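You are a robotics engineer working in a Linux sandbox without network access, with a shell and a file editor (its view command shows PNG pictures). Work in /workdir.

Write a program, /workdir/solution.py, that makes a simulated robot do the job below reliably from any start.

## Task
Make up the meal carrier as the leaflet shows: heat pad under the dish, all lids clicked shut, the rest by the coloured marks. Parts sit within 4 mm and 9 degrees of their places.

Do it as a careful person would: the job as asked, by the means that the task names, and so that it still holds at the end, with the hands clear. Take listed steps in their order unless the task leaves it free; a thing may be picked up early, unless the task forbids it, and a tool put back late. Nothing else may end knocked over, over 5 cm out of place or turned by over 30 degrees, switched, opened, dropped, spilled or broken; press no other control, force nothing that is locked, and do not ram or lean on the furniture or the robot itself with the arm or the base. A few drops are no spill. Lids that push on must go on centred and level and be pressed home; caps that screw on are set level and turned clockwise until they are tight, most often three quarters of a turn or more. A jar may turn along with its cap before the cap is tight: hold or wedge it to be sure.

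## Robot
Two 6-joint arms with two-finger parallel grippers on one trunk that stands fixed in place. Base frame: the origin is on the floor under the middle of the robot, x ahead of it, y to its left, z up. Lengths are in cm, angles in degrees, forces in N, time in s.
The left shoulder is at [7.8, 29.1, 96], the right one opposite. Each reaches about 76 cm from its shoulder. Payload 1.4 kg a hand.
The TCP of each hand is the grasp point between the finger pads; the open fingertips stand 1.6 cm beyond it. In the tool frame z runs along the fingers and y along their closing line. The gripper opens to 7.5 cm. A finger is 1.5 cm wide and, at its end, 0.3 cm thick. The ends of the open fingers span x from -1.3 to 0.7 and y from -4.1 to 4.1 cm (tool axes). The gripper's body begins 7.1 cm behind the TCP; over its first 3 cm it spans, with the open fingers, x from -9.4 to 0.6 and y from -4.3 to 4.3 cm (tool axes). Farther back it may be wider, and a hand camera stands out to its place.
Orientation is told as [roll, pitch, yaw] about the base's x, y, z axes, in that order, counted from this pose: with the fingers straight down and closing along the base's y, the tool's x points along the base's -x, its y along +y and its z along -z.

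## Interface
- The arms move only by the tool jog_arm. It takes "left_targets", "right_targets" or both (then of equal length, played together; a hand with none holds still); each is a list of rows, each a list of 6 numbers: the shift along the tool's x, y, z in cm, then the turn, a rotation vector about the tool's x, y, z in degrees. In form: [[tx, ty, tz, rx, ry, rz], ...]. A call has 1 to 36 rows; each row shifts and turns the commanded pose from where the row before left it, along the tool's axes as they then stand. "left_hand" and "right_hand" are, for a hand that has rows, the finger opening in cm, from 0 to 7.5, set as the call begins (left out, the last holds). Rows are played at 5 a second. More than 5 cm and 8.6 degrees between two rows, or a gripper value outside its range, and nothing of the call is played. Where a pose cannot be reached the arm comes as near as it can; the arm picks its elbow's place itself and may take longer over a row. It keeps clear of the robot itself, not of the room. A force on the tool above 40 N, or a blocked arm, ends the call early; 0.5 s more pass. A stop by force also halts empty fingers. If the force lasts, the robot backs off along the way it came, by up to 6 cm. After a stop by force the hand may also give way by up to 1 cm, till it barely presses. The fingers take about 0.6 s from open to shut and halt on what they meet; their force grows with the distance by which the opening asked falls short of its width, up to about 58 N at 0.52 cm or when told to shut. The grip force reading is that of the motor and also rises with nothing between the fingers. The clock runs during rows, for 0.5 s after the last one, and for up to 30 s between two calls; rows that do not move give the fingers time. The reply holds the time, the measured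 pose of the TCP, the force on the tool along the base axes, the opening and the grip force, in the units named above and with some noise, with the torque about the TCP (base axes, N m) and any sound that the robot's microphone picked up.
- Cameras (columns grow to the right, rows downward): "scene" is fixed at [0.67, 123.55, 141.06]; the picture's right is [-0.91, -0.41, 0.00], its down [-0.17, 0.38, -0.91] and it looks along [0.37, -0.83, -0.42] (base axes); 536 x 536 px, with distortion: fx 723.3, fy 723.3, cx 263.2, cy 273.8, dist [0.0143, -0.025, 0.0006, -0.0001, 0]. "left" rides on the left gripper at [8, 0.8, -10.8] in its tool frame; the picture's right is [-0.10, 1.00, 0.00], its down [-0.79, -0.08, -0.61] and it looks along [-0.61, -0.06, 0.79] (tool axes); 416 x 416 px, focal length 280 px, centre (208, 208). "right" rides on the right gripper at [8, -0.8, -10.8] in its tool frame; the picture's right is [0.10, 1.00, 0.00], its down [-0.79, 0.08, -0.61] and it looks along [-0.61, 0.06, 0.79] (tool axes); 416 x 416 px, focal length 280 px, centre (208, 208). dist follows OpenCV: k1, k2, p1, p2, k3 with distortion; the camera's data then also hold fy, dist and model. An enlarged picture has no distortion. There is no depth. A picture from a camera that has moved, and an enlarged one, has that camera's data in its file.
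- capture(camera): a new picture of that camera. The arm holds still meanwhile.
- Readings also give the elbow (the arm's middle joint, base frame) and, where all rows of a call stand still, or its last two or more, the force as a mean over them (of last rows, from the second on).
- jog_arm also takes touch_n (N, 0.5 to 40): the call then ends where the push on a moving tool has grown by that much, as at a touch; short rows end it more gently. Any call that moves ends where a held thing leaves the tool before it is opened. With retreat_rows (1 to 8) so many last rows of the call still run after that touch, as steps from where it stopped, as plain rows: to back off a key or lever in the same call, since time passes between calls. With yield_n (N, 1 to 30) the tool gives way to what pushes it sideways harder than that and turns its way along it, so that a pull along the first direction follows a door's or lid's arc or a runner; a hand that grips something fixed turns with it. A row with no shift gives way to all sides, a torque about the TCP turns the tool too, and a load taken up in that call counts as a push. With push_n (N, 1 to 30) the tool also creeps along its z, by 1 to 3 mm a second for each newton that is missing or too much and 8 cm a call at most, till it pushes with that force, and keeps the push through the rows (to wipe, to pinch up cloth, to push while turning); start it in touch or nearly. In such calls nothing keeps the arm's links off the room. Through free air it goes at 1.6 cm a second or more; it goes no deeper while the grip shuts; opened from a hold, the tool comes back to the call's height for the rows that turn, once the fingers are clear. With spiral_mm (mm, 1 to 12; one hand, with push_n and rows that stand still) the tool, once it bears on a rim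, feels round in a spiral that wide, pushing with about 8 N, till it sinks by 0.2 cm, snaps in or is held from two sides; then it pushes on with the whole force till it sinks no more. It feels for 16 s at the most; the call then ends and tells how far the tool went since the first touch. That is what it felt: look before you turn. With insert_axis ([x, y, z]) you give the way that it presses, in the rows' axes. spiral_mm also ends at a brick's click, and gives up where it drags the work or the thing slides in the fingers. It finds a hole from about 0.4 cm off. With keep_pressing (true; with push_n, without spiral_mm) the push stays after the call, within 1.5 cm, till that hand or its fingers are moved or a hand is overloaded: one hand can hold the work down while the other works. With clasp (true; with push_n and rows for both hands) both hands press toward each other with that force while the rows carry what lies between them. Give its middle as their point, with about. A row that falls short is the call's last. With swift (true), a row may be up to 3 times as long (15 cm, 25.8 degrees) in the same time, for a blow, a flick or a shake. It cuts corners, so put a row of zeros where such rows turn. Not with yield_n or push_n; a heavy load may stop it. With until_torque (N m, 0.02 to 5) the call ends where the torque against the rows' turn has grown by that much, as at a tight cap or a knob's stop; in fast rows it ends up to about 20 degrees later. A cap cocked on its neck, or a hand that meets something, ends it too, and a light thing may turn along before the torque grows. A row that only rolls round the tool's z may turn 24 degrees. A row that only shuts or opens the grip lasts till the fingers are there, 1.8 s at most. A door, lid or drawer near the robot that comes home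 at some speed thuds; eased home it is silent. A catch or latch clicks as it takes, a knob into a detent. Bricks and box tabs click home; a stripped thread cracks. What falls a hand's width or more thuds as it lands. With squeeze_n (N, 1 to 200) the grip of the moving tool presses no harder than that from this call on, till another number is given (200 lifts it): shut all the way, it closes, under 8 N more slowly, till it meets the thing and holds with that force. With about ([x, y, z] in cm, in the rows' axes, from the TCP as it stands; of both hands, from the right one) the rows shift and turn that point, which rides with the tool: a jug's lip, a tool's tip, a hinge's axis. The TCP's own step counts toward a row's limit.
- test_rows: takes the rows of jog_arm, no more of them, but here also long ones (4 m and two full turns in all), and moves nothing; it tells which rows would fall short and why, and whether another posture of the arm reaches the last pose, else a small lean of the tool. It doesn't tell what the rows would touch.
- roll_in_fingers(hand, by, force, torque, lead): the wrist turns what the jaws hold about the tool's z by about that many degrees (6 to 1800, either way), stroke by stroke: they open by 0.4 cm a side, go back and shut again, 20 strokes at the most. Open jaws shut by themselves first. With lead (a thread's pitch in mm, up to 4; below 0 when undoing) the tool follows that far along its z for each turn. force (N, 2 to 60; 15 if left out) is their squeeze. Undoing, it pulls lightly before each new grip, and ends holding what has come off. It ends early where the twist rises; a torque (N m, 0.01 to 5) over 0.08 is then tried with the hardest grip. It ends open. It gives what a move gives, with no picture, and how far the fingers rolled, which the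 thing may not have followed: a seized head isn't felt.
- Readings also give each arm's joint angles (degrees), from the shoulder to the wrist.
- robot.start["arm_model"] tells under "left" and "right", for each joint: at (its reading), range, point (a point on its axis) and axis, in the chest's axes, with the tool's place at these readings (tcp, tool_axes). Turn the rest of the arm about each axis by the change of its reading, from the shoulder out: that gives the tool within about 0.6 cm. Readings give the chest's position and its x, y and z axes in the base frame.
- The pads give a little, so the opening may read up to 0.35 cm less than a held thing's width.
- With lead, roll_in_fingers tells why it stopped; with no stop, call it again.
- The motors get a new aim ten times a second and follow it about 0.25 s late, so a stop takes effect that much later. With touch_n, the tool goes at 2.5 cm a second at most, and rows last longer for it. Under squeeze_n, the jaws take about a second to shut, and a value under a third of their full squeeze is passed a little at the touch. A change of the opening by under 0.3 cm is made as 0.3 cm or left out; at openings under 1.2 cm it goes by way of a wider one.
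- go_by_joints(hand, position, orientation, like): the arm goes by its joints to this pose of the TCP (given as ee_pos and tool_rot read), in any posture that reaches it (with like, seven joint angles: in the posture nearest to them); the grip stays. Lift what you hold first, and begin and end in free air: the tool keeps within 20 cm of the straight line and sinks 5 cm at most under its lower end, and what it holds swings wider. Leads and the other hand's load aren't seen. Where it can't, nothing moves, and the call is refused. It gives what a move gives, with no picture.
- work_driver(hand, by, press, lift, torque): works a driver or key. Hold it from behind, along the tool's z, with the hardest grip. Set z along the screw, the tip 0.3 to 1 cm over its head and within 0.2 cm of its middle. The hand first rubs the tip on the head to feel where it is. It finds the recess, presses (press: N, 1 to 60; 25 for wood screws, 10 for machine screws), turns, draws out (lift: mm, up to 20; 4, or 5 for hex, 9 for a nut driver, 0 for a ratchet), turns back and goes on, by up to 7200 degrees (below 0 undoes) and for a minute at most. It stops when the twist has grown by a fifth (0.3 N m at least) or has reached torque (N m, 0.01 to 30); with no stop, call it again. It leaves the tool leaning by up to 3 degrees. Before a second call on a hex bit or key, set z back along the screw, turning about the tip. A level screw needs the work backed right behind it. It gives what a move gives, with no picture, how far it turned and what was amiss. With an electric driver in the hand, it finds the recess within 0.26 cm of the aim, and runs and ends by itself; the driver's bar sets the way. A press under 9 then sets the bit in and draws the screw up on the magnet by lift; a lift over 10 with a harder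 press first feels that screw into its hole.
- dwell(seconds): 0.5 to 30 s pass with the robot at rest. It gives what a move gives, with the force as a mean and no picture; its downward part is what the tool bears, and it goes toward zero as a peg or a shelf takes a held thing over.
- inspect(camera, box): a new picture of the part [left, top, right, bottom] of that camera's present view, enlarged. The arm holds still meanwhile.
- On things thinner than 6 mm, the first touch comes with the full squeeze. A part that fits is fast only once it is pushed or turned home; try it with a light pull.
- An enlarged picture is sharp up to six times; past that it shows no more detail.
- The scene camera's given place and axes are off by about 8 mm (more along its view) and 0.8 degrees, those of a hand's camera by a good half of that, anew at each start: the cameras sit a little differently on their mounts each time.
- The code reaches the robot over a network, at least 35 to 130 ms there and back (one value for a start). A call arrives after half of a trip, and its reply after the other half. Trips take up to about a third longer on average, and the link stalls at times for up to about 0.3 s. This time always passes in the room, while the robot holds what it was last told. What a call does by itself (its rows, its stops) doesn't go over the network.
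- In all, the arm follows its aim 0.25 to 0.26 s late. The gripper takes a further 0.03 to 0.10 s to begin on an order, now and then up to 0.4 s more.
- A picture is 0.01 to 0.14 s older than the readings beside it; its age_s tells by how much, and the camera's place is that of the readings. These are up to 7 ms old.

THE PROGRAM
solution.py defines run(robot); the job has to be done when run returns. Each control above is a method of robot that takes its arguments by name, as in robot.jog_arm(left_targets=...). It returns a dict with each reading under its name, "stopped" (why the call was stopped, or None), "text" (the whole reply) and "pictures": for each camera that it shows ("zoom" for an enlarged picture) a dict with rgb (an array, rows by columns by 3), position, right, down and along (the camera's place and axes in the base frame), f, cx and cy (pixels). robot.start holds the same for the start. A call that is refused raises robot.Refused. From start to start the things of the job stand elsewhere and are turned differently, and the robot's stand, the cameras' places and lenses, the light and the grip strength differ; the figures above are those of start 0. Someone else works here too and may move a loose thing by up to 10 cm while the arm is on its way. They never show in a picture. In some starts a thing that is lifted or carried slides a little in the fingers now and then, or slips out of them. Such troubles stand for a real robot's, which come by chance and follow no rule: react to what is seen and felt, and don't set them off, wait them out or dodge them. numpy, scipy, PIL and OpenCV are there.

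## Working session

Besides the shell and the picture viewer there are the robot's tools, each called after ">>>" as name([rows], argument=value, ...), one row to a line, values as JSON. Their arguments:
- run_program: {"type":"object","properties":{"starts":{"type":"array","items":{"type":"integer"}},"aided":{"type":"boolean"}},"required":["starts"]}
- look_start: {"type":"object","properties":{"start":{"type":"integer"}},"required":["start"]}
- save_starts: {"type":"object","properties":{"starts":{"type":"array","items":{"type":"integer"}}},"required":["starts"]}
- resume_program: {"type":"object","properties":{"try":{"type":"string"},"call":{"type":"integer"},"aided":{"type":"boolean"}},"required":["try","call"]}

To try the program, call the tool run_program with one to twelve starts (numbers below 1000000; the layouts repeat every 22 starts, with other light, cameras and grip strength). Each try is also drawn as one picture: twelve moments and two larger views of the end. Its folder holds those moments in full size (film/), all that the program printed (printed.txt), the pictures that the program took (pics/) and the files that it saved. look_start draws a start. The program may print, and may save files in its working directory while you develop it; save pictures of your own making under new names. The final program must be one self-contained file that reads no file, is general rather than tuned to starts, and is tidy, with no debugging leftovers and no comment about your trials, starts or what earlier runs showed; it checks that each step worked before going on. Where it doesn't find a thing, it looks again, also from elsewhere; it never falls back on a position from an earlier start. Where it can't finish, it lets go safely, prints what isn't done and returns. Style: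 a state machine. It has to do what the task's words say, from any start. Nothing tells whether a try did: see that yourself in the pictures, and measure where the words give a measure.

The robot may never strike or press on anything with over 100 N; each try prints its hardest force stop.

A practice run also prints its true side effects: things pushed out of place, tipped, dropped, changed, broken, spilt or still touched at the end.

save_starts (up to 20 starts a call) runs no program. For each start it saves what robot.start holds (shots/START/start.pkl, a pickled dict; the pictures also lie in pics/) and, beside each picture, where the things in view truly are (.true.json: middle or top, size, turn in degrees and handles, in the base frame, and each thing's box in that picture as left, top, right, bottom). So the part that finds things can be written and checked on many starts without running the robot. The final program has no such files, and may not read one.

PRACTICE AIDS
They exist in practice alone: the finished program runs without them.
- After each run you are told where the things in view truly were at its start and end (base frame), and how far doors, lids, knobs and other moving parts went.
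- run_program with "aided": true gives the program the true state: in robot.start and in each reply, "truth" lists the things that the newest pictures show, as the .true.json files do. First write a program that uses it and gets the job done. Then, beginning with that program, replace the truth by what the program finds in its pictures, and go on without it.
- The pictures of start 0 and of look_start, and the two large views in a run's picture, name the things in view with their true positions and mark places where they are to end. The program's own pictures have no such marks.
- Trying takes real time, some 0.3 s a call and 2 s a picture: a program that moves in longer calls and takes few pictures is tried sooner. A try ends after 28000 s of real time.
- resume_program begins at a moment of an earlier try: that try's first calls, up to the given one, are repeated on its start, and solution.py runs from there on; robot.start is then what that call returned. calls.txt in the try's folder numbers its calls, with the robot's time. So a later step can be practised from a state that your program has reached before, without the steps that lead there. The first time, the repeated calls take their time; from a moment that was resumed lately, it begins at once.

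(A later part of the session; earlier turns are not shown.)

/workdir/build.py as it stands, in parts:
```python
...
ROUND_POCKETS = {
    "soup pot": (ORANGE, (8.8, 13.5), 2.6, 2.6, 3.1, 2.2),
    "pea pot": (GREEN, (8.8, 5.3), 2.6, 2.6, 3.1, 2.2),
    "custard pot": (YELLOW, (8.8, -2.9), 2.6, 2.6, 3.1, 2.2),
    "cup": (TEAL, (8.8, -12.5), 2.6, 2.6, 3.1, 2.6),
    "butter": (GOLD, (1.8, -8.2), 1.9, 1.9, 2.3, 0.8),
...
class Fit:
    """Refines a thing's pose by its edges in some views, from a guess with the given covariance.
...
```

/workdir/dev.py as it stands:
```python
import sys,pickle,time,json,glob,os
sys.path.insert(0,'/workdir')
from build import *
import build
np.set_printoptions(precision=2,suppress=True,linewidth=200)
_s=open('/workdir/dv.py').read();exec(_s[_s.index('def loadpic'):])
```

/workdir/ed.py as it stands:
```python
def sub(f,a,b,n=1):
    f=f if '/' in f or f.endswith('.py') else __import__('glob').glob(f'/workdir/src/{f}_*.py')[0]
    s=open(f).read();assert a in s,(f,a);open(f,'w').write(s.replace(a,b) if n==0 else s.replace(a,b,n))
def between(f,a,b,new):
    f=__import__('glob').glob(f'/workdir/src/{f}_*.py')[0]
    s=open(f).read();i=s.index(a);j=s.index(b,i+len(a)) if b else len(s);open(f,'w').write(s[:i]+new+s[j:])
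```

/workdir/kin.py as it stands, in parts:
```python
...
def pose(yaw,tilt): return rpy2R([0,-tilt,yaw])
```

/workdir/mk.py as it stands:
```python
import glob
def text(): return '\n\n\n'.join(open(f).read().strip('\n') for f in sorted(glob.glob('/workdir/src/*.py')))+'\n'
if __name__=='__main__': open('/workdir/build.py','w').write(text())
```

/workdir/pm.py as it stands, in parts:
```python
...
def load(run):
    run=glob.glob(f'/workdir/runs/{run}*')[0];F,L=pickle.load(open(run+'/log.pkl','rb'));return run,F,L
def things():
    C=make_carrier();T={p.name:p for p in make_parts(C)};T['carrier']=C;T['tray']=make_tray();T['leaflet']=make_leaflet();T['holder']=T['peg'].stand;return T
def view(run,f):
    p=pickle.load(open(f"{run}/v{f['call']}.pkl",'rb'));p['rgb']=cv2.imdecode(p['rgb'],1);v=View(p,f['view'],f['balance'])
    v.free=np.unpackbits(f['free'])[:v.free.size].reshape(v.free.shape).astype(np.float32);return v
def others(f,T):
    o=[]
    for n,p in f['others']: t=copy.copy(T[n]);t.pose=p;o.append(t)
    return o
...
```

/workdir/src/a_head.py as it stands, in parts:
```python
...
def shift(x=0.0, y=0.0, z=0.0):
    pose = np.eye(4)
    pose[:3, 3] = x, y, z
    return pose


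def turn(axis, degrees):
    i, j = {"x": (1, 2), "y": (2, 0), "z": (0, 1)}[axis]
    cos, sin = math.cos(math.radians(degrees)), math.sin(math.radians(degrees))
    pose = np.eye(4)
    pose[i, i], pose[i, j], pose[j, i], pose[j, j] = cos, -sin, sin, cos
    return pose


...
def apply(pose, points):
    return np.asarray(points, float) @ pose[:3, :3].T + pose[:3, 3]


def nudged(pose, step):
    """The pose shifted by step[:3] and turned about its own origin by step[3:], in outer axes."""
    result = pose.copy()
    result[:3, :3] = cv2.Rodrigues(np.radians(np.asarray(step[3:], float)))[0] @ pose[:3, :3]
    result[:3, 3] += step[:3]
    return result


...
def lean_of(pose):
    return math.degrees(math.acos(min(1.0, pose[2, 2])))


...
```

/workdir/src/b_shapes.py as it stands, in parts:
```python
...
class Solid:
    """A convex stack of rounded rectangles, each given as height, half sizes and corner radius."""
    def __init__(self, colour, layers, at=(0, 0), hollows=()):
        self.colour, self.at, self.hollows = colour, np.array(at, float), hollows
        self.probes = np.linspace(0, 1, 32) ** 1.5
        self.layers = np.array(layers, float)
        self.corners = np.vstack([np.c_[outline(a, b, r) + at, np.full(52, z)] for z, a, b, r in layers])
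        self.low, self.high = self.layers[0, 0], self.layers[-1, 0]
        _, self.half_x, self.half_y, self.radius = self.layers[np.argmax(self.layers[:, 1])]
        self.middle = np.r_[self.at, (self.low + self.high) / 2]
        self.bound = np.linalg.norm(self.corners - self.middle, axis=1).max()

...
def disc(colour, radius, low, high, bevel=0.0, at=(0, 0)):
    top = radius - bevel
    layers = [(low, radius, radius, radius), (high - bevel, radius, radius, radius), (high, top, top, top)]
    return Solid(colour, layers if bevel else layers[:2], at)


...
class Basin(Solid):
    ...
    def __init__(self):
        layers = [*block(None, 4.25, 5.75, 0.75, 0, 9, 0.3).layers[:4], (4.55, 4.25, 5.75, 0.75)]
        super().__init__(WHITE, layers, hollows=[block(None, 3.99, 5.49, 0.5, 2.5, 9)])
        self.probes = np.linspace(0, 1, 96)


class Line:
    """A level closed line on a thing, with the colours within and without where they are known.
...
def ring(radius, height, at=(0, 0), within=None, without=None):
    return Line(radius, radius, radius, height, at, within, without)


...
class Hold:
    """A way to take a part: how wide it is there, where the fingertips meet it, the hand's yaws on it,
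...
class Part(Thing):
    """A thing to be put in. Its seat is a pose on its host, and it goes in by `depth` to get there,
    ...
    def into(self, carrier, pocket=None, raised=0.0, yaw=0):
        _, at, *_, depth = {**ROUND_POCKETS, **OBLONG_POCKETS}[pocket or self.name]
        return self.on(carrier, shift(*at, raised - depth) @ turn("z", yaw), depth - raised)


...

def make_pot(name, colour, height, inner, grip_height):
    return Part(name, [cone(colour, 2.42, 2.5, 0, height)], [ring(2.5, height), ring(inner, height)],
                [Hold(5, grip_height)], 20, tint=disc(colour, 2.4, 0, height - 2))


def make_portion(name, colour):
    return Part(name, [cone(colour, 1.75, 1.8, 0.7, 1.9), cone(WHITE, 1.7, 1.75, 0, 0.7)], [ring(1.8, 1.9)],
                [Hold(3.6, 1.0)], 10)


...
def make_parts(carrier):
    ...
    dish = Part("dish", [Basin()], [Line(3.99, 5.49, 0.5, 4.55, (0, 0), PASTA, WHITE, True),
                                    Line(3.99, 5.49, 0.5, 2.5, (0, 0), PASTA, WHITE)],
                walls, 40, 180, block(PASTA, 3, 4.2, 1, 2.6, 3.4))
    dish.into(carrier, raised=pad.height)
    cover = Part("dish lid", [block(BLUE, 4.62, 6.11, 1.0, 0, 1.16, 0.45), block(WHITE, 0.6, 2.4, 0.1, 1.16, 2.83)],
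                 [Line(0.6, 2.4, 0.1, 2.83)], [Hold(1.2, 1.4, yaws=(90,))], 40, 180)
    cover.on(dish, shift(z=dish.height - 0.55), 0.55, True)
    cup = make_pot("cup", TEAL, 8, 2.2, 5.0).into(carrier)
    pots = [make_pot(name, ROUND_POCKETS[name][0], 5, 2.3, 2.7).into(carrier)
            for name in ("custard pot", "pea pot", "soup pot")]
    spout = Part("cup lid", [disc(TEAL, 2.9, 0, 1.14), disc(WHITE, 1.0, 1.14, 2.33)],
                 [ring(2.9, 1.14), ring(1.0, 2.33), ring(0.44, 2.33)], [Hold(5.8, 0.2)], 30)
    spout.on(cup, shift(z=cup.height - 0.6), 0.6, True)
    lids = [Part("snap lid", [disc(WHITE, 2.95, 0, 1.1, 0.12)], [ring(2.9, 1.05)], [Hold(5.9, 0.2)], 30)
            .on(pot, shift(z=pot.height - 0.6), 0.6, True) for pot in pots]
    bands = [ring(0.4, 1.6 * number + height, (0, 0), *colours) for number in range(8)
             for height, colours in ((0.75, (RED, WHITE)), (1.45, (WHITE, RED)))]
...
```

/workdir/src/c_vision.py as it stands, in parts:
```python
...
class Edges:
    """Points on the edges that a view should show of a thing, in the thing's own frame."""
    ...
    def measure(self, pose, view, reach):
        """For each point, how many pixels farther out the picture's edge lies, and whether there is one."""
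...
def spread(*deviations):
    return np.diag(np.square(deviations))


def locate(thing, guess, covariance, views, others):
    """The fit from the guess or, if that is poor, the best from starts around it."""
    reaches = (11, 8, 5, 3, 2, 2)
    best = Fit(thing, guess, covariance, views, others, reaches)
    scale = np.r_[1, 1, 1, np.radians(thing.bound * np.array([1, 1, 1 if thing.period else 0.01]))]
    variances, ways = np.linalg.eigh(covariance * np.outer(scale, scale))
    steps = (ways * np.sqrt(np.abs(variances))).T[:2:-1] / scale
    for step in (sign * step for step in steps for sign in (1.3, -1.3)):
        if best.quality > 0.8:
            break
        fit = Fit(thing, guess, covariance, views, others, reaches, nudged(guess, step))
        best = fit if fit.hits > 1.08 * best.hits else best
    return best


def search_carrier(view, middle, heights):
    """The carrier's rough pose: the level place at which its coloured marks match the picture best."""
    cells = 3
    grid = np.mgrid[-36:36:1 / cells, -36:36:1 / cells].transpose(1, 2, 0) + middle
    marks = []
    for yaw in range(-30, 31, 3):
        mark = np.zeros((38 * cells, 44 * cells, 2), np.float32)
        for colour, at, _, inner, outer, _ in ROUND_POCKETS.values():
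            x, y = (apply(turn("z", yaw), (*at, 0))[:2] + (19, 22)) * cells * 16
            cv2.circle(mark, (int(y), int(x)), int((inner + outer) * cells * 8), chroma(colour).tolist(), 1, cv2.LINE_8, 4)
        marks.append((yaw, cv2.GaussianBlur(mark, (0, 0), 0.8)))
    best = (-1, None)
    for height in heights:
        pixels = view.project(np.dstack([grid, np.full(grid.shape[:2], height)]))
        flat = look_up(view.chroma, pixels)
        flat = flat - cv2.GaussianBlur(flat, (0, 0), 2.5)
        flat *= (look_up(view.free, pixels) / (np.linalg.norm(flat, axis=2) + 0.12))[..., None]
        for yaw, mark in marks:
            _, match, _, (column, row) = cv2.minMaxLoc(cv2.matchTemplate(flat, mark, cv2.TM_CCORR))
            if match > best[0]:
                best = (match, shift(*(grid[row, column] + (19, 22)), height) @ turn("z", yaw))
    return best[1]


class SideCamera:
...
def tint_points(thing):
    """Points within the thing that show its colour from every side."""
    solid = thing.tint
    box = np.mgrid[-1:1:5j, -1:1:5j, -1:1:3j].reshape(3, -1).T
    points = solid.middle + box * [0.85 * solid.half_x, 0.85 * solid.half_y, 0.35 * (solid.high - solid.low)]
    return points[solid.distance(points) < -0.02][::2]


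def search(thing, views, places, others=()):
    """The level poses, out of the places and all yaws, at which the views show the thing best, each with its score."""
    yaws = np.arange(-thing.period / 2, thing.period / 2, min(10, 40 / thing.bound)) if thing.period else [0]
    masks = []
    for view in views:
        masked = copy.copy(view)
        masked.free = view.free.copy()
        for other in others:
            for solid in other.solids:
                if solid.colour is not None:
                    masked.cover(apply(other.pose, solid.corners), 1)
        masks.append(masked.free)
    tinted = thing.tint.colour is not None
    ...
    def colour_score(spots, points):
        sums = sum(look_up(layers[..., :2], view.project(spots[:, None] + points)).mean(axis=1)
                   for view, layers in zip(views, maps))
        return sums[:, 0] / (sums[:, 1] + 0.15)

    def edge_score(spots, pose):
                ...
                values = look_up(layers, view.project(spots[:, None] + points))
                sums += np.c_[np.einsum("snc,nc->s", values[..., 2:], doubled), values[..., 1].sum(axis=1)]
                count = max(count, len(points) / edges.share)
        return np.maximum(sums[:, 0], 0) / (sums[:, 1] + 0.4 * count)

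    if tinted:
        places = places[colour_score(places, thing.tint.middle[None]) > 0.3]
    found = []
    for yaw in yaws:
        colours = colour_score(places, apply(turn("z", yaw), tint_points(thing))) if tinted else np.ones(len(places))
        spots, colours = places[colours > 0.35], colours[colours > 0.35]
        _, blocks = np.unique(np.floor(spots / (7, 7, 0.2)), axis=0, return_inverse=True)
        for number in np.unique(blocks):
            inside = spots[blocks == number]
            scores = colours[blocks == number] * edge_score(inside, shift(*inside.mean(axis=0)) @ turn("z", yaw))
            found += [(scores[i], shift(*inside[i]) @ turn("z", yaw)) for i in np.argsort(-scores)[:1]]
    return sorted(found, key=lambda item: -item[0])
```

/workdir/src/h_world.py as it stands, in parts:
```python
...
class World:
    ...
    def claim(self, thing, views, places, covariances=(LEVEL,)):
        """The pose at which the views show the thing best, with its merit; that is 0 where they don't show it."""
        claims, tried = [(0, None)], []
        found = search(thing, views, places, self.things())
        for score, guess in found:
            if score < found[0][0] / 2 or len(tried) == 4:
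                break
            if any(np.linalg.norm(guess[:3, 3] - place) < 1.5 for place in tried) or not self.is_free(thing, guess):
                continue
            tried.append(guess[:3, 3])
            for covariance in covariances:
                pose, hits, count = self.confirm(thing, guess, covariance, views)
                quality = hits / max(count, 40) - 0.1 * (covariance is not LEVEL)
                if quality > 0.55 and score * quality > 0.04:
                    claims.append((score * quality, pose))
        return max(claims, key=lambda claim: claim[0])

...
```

View /workdir/pics/m.png

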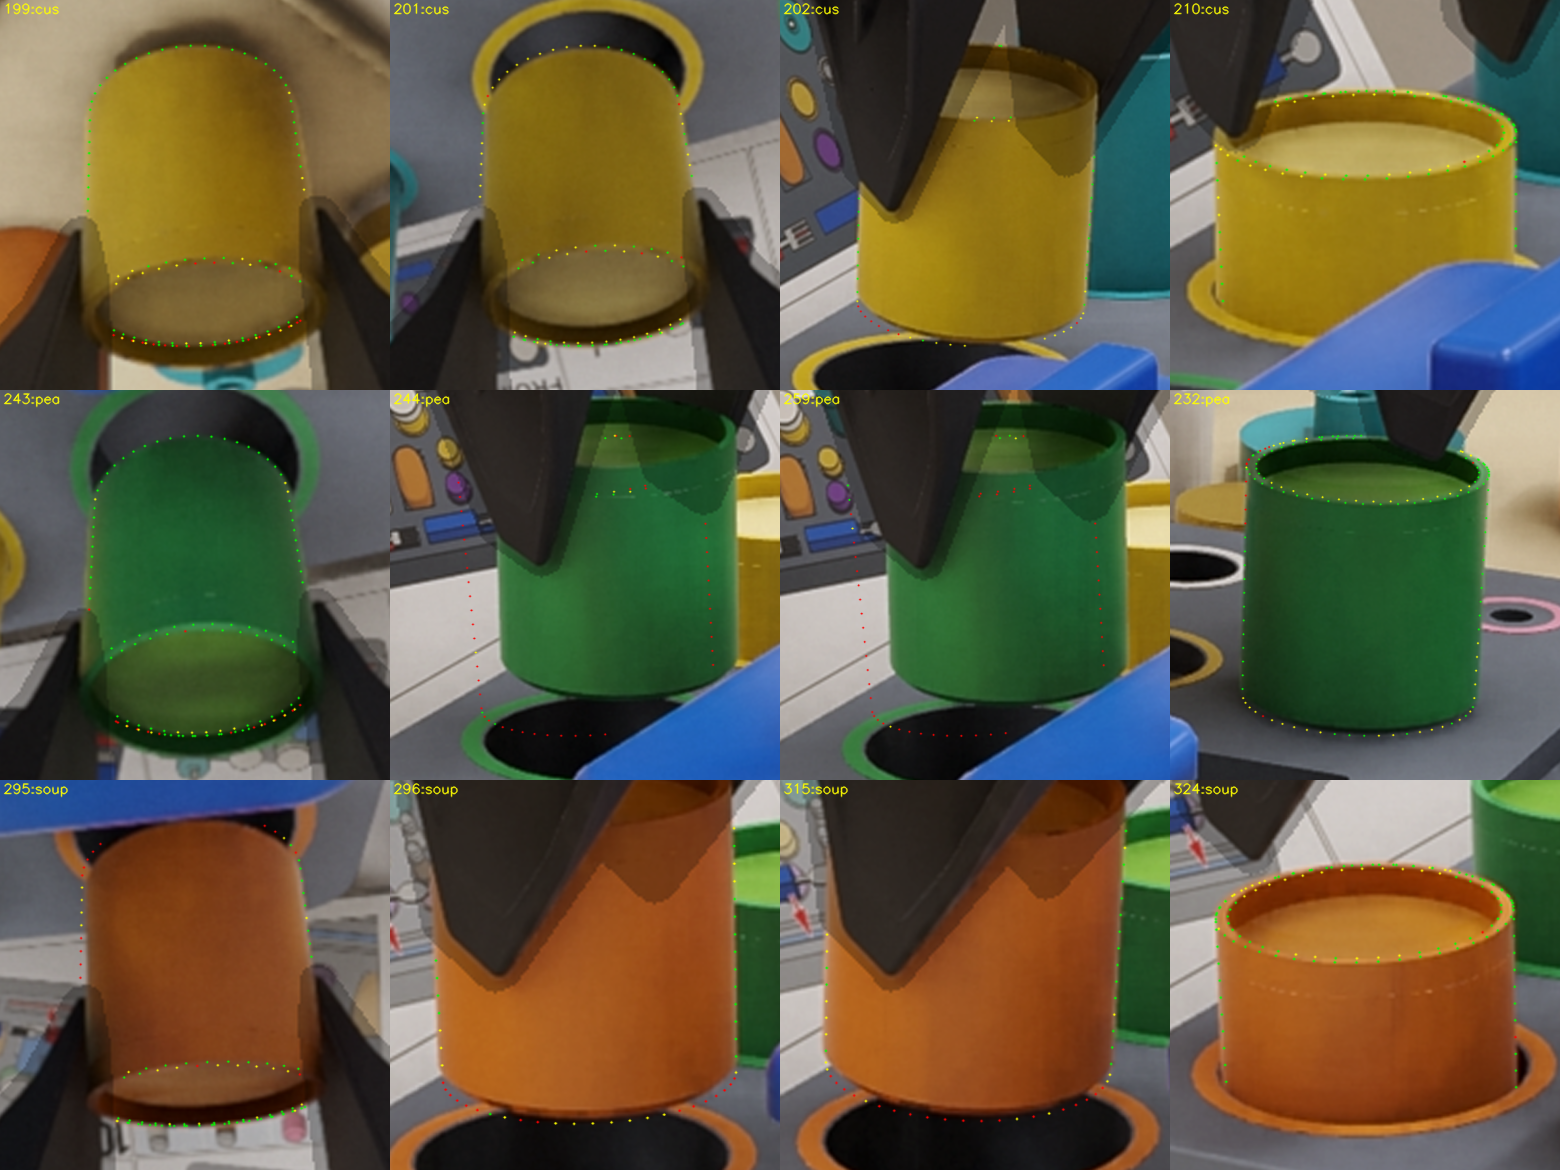

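```bash
cd /workdir && python3 - <<'E'
from ed import *
between('c','def locate(','def search_carrier','')
between('c','def search(thing','    masks = []','''def search(thing, views, places, orientations, others=()):
    """The poses, out of the places and orientations, at which the views show the thing best, each with its score."""
''')
between('c','    for yaw in yaws:\n        colours',None,'''    for orientation in orientations:
        colours = colour_score(places, apply(orientation, tint_points(thing))) if tinted else np.ones(len(places))
        spots, colours = places[colours > 0.35], colours[colours > 0.35]
        _, blocks = np.unique(np.floor(spots / (7, 7, 1)), axis=0, return_inverse=True)
        for number in np.unique(blocks):
            inside = spots[blocks == number]
            scores = colours[blocks == number] * edge_score(inside, shift(*inside.mean(axis=0)) @ orientation)
            found.append((scores.max(), shift(*inside[scores.argmax()]) @ orientation))
    return sorted(found, key=lambda item: -item[0])


def locate(thing, guess, covariance, views, others):
    """The fit from the guess or, if that is poor, the best one within three deviations of it."""
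    best = Fit(thing, guess, covariance, views, others)
    if best.quality > 0.8:
        return best
    variances, ways = np.linalg.eigh(covariance[:3, :3])
    steps = [0.2 * np.arange(-count, count + 1) for count in (15 * np.sqrt(variances)).round()]
    places = guess[:3, 3] + np.stack(np.meshgrid(*steps), -1).reshape(-1, 3) @ ways.T
    orientations = [shift(*-guess[:3, 3]) @ guess]
    variances, ways = np.linalg.eigh(covariance[3:, 3:])
    for variance, way in zip(variances, ways.T):
        if variance > 15 and (thing.period or abs(way @ guess[:3, 2]) < 0.7):
            orientations += [nudged(orientations[0], np.r_[0, 0, 0, share * math.sqrt(variance) * way])
                             for share in (-2.4, -1.6, -0.8, 0.8, 1.6, 2.4)]
    for _, start in search(thing, views, places, orientations)[:4]:
        fit = Fit(thing, guess, covariance, views, others, start=start)
        best = fit if fit.hits > 1.05 * best.hits else best
    return best
''')
sub('h',"        found = search(thing, views, places, self.things())\n","""        yaws = np.arange(-thing.period / 2, thing.period / 2, min(10, 40 / thing.bound)) if thing.period else [0]
        found = search(thing, views, places, [turn("z", yaw) for yaw in yaws], self.things())
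""")
between('b','def make_pot','def make_portion','''def make_pot(name, colour, height, inner, grip_height, filling=None):
    level = height - 0.8 if filling else 1
    body = Solid(colour, [(z, radius, radius, radius) for z, radius in ((0, 2.25), (0.25, 2.47), (height, 2.5))],
                 hollows=[disc(None, inner, level, 99)])
    lines = [Line(inner, inner, inner, height, near_only=True)]
    if filling:
        lines.append(ring(inner, level, within=filling, without=np.multiply(colour, 0.5)))
    return Part(name, [body], lines, [Hold(5, grip_height)], 20, tint=disc(colour, 2.4, 0, height - 2))


''')
between('b','    pots = [make_pot','    spout =','''    pots = [make_pot(name, ROUND_POCKETS[name][0], 5, 2.3, 2.7, filling).into(carrier) for name, filling in
            (("custard pot", (215, 200, 130)), ("pea pot", (120, 170, 75)), ("soup pot", (215, 140, 65)))]
''')
sub('b',"        self.probes = np.linspace(0, 1, 32) ** 1.5\n","        self.probes = np.linspace(0, 1, 96 if len(hollows) == 1 else 32) ** 1.5\n")
sub('b',"        self.probes = np.linspace(0, 1, 96)\n","")
E
python3 mk.py
cat > mf.py <<'E'
# model fitting on logged views
from dev import *
import pm,time
from scipy.optimize import minimize
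def groups(runs,names):
    T=pm.things();G=[]
    for r in runs:
        run,F,L=pm.load(r);seen=set();kind={n:k for n,k,_,_ in L}
        last={}
        for f in F:
            if f['name'] in names: last[(f['name'],f['call'])]=f
        for (n,c),f in last.items():
            if kind[c]=='inspect': continue
            fs=[f]+([last[n,c+1]] if (n,c+1) in last and kind[c+1]=='inspect' else [])
            G.append(dict(run=r,call=c,name=n,views=[pm.view(run,x) for x in fs],pose=f['pose'],guess=f['guess'],others=pm.others(f,T),old=(f['hits'],f['count'])))
    return G
def resid(th,g,pose):
    R=[]
    for v in g['views']:
        e=Edges(th,pose,v,g['others'])
        if len(e.points): d,ok=e.measure(pose,v,2);R.append(np.where(ok,d,2.5))
    return np.concatenate(R) if R else np.zeros(0)
def score(mk,G,cov=spread(.3,.3,.3,3,3,3)):
    s=[]
    for g in G:
        th=mk(g['name']);f=Fit(th,g['pose'],cov,g['views'],g['others'],(2,2));r=resid(th,g,f.pose);s.append(np.mean(1/(1+(r/.6)**2)))
    return np.mean(s)
def descend(mk,p,steps,G,rounds=2):
    best=score(lambda n:mk(n,**p),G);print('start',round(best,3))
    for k in range(rounds):
        for key,st in steps.items():
            for sg in (1,-1):
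                moved=False
                while True:
                    q=dict(p);q[key]=round(p[key]+sg*st/(1+k),3);s=score(lambda n:mk(n,**q),G)
                    if s>best+5e-4: best,p,moved=s,q,True
                    else: break
                if moved: break
        print(round(best,3),p,flush=True)
    return p
E
cat > f1.py <<'E'
from mf import *
T=pm.things();G=groups(['020_start1','020_start2','020_start3'],['custard pot','pea pot','soup pot']);G=[g for g in G if len(g['views'])==2]
for g in G:
    t=time.time();f=locate(T[g['name']],g['guess'],spread(.4,.4,.7,4,4,1),g['views'],g['others']);g['pose']=f.pose
    print(g['run'],g['call'],g['name'],g['old'],f.hits,f.count,f.pose[:3,3],round(lean_of(f.pose),1),round(time.time()-t,1))
pickle.dump([g['pose'] for g in G],open('f1.pkl','wb'))
E
python3 f1.py
```

```text
020_start1 201 custard pot (96, 152) 89 142 [ 7.89 -2.75  1.81] 4.3 0.6
020_start1 209 custard pot (170, 243) 113 170 [ 8.74 -2.82 -2.27] 1.2 0.6
020_start1 222 pea pot (110, 171) 86 146 [-4.05 -8.84  1.76] 0.8 0.1
020_start1 231 pea pot (239, 318) 167 239 [-3.8  -8.11 -0.04] 0.8 0.3
020_start1 243 pea pot (88, 171) 68 132 [8.54 5.25 1.62] 0.4 0.2
020_start1 258 pea pot (78, 171) 50 155 [8.77 5.34 0.93] 4.3 0.2
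020_start1 272 pea pot (84, 148) 54 151 [8.81 5.3  1.02] 3.1 0.1
020_start1 282 pea pot (175, 263) 102 177 [ 8.77  5.29 -2.29] 0.6 0.2
020_start1 295 soup pot (80, 141) 76 127 [ 8.33 13.65  1.63] 2.1 0.6
020_start1 306 soup pot (83, 151) 87 134 [ 9.14 13.48  1.51] 0.6 0.6
020_start1 314 soup pot (70, 134) 70 118 [ 9.01 13.42  1.24] 3.3 0.6
020_start1 323 soup pot (198, 267) 109 184 [ 8.94 13.62 -2.22] 1.3 0.5
020_start2 173 custard pot (57, 146) 105 166 [ 8.28 -2.67  0.8 ] 4.9 0.5
020_start3 185 custard pot (123, 183) 91 137 [ 8.35 -3.26  1.1 ] 1.1 0.6
020_start3 196 custard pot (184, 262) 109 174 [ 8.89 -2.74 -2.28] 0.8 0.6
020_start3 206 pea pot (111, 196) 97 155 [-4.31 -8.38  1.22] 1.3 0.1
020_start3 214 pea pot (248, 338) 178 246 [-3.85 -8.19 -0.05] 0.4 0.3
020_start3 226 pea pot (102, 159) 88 141 [8.51 5.27 1.9 ] 1.1 0.1
020_start3 241 pea pot (193, 260) 110 172 [ 8.77  5.32 -2.29] 0.6 0.2
020_start3 253 soup pot (125, 195) 114 156 [-4.19 -8.34  0.96] 2.2 0.6
020_start3 261 soup pot (250, 338) 183 248 [-3.77 -8.21 -0.05] 0.5 0.7
020_start3 272 soup pot (111, 156) 92 143 [ 8.48 13.66  1.43] 0.5 0.6
020_start3 282 soup pot (197, 275) 116 185 [ 8.95 13.44 -2.22] 0.7 0.6
```

```bash
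cd /workdir; ls; wc -l src/*.py; cat mk.py; cat harness.py; cat ed.py
```

```text
__pycache__
ba.py
build.py
c1.py
dev.py
devlib.py
dv.py
ed.py
err1.py
err2.py
err3.py
err4.py
err5.py
f1.pkl
f1.py
harness.py
id1.py
id2.py
jl.py
k1.py
k2.py
kin.py
lg.py
m1.pkl
m1.py
m2.pkl
m2.py
m3.py
m4.py
meas.py
mf.py
mk.py
mont.py
p1.py
pics
pm.py
r0.py
r1.py
r2.py
r3.py
r4.py
r5.py
runs
s1.py
shots
solution.py
src
src_v1
start0
stub.py
t1.py
t2.py
t3.py
t4.py
t5.py
t6.py
tab.py
tx.py
v005b.pkl
vis0.py
z1.py
z2.py
   72 src/a_head.py
  317 src/b_shapes.py
  291 src/c_vision.py
   83 src/d_kin.py
  143 src/e_joints.py
  182 src/f_arm.py
  121 src/g_plan.py
  244 src/h_world.py
  224 src/i_job.py
 1677 total
import glob
def text(): return '\n\n\n'.join(open(f).read().strip('\n') for f in sorted(glob.glob('/workdir/src/*.py')))+'\n'
if __name__=='__main__': open('/workdir/build.py','w').write(text())
import sys,pickle,time,os,traceback,re,json
sys.path.insert(0,'/workdir')
import build
from build import *
np.set_printoptions(precision=2,suppress=True,linewidth=200)
class Proxy:
    def __init__(s,r,n=0): s.r=r;s.n=n;s.start=r.start;s.Refused=r.Refused;s.log=[];s.t=0
    def __getattr__(s,k):
        f=getattr(s.r,k)
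        def g(**kw):
            s.n+=1;rep=f(**kw);s.t=rep.get('time_s',s.t)
            for p in rep.get('pictures',{}).values(): p['call']=s.n
            s.log.append((s.n,k,kw,{a:b for a,b in rep.items() if a!='pictures'}))
            if k not in('capture','inspect'):
                extra=[l for l in rep['text'].split('\n') if not re.match(r'(left_|right_|time_s|chest |left joints|right joints)',l) and l.strip()]
                if rep.get('stopped') or any(w in rep['text'].lower() for w in('heard','sound','click','thud')): print('   !',s.n,rep.get('stopped'),extra)
            return rep
        return g
FITS=[];P=None
_vi=View.__init__
def vi(s,picture,pose,balance): _vi(s,picture,pose,balance);s.call=picture.get('call');s.balance=balance;s.pic=picture
View.__init__=vi
_fi=Fit.__init__
def fi(s,thing,guess,cov,views,others=(),*a,**k):
    _fi(s,thing,guess,cov,views,others,*a,**k)
    if not QUIET[0]: note(s,thing,guess,views,others)
def locate(thing,guess,cov,views,others):
    old=QUIET[0];QUIET[0]=True;s=_lo(thing,guess,cov,views,others);QUIET[0]=old
    if not old: note(s,thing,guess,views,others)
    return s
_lo=build.locate;build.locate=locate
def note(s,thing,guess,views,others):
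    for v in views:
        FITS.append(dict(call=v.call,name=thing.name,pose=s.pose,guess=guess,view=v.pose,hits=s.hits,count=s.count,balance=v.balance,free=np.packbits(v.free>.5),others=[(o.name,o.pose) for o in others if o is not thing]))
        if not os.path.exists(f'v{v.call}.pkl'): pickle.dump(dict(v.pic,rgb=cv2.imencode('.png',v.pic['rgb'])[1]),open(f'v{v.call}.pkl','wb'))
    if thing.name=='carrier' and (s.count<40 or s.quality>.7 and np.abs(difference(s.pose,guess)[:3]).max()<.2): return
    v=views[0] if views else None
    print(f'   fit@{v.call if v else 0} {thing.name} {s.hits}/{s.count} d',difference(s.pose,guess),'' if thing.name=='carrier' else f'at {s.pose[:3,3]} lean {lean_of(s.pose):.1f}')
Fit.__init__=fi
QUIET=[False]
def quiet(cls,name):
    f=getattr(cls,name)
    def g(*a,**k):
        old=QUIET[0];QUIET[0]=True
        try: return f(*a,**k)
        finally: QUIET[0]=old
    setattr(cls,name,g)
quiet(World,'claim');quiet(World,'confirm');quiet(World,'calibrate')
_se=Arm.settle
def se(s,carried,goal,tol,*a,**k):
    n=P.n;m0=difference(goal,s.tool@carried);r=_se(s,carried,goal,tol,*a,**k);m=difference(goal,s.tool@carried);print(f'   settle {P.n-n} calls',m0[:3],'->',np.r_[m[:2]+m[2]*s.slant(carried)[0][:2],m[2:]]);return r
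Arm.settle=se
_ri=Arm.rise
def ri(s,h,*a,**k):
    t=s.tool;r=_ri(s,h,*a,**k);print(f'   rise {h:.2f} ->',difference(s.tool@TIP,t@TIP)[:3],'F',s.force.round(0),'w',s.width);return r
Arm.rise=ri
_cr=Arm.creep
def cr(s,carried,goal,*a,**k):
    t=s.tool@carried;r=_cr(s,carried,goal,*a,**k);print(f'   creep from',difference(t,goal)[:3],'to',difference(s.tool@carried,goal)[:3],'z %.2f'%(s.tool@carried)[2,3],'F',s.force.round(0));return r
Arm.creep=cr
def save(job,name):
    for a in job.world.arms+[job.world.side]: a.robot=None
    rb=getattr(job,'robot',None);job.robot=None
    pickle.dump((job,name),open(f'ck{P.n}.pkl','wb'));job.robot=rb
    for a in job.world.arms+[job.world.side]: a.robot=P
def go(robot,resume=None,stop=None,prepare=None):
    global P
    t0=time.time();real=sys.stdout;sys.stdout=open('log.txt','w')
    if resume:
        job,name=pickle.load(open(f'/workdir/runs/{resume[0]}/ck{resume[1]}.pkl','rb'));P=Proxy(robot,resume[1]);job.robot=P
        for a in job.world.arms+[job.world.side]: a.robot=P
        fresh=make_parts(job.world.carrier)
        for p,q in zip(job.world.parts,fresh):
            for k,v in vars(q).items():
                if k not in('pose','done','tries','host','stand') or not hasattr(p,k): setattr(p,k,v)
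        state=getattr(job,name)
    else: P=Proxy(robot);job=Job(P);state=job.survey
    if prepare: state=prepare(job,state) or state
    try:
        while state:
            name=state.__name__
            if name!='survey': save(job,name)
            if stop and stop(job,name): break
            if name!='choose': print(f'[{P.n} t={P.t:.0f} r={time.time()-t0:.0f}] {name} {job.part.name if job.part else ""}',flush=True)
            try: state=state()
            except Interrupted as e: print('   INTERRUPTED',e);state=job.recover
            if name=='choose' and state and state.__name__=='approach':
                T=job.transfer;g=T.grip;print(f'== {job.part.name} try {job.part.tries} {T.arm.hand} cost {T.cost:.2f} tilt {180-lean_of(g.pose):.0f} twist {g.twist} depth {T.depth:.1f} sag',T.arm.sag,T.arm.friction)
    except Exception as e:
        if isinstance(e,Unfinished): print('UNFINISHED',e)
        else: traceback.print_exc(file=sys.stdout)
    finally:
        pickle.dump((FITS,P.log),open('log.pkl','wb'));end=f'END {P.n} {P.t} {time.time()-t0:.0f} tries {"".join(str(p.tries) for p in job.world.parts)} not done {sum(not p.done for p in job.world.parts)}'
        print(end);sys.stdout.close();sys.stdout=real;print(end,[l.strip()[:150] for l in open('log.txt') if l.startswith('UNFIN') or 'Error' in l])
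def sub(f,a,b,n=1):
    f=f if '/' in f or f.endswith('.py') else __import__('glob').glob(f'/workdir/src/{f}_*.py')[0]
    s=open(f).read();assert a in s,(f,a);open(f,'w').write(s.replace(a,b) if n==0 else s.replace(a,b,n))
def between(f,a,b,new):
    f=__import__('glob').glob(f'/workdir/src/{f}_*.py')[0]
    s=open(f).read();i=s.index(a);j=s.index(b,i+len(a)) if b else len(s);open(f,'w').write(s[:i]+new+s[j:])
```

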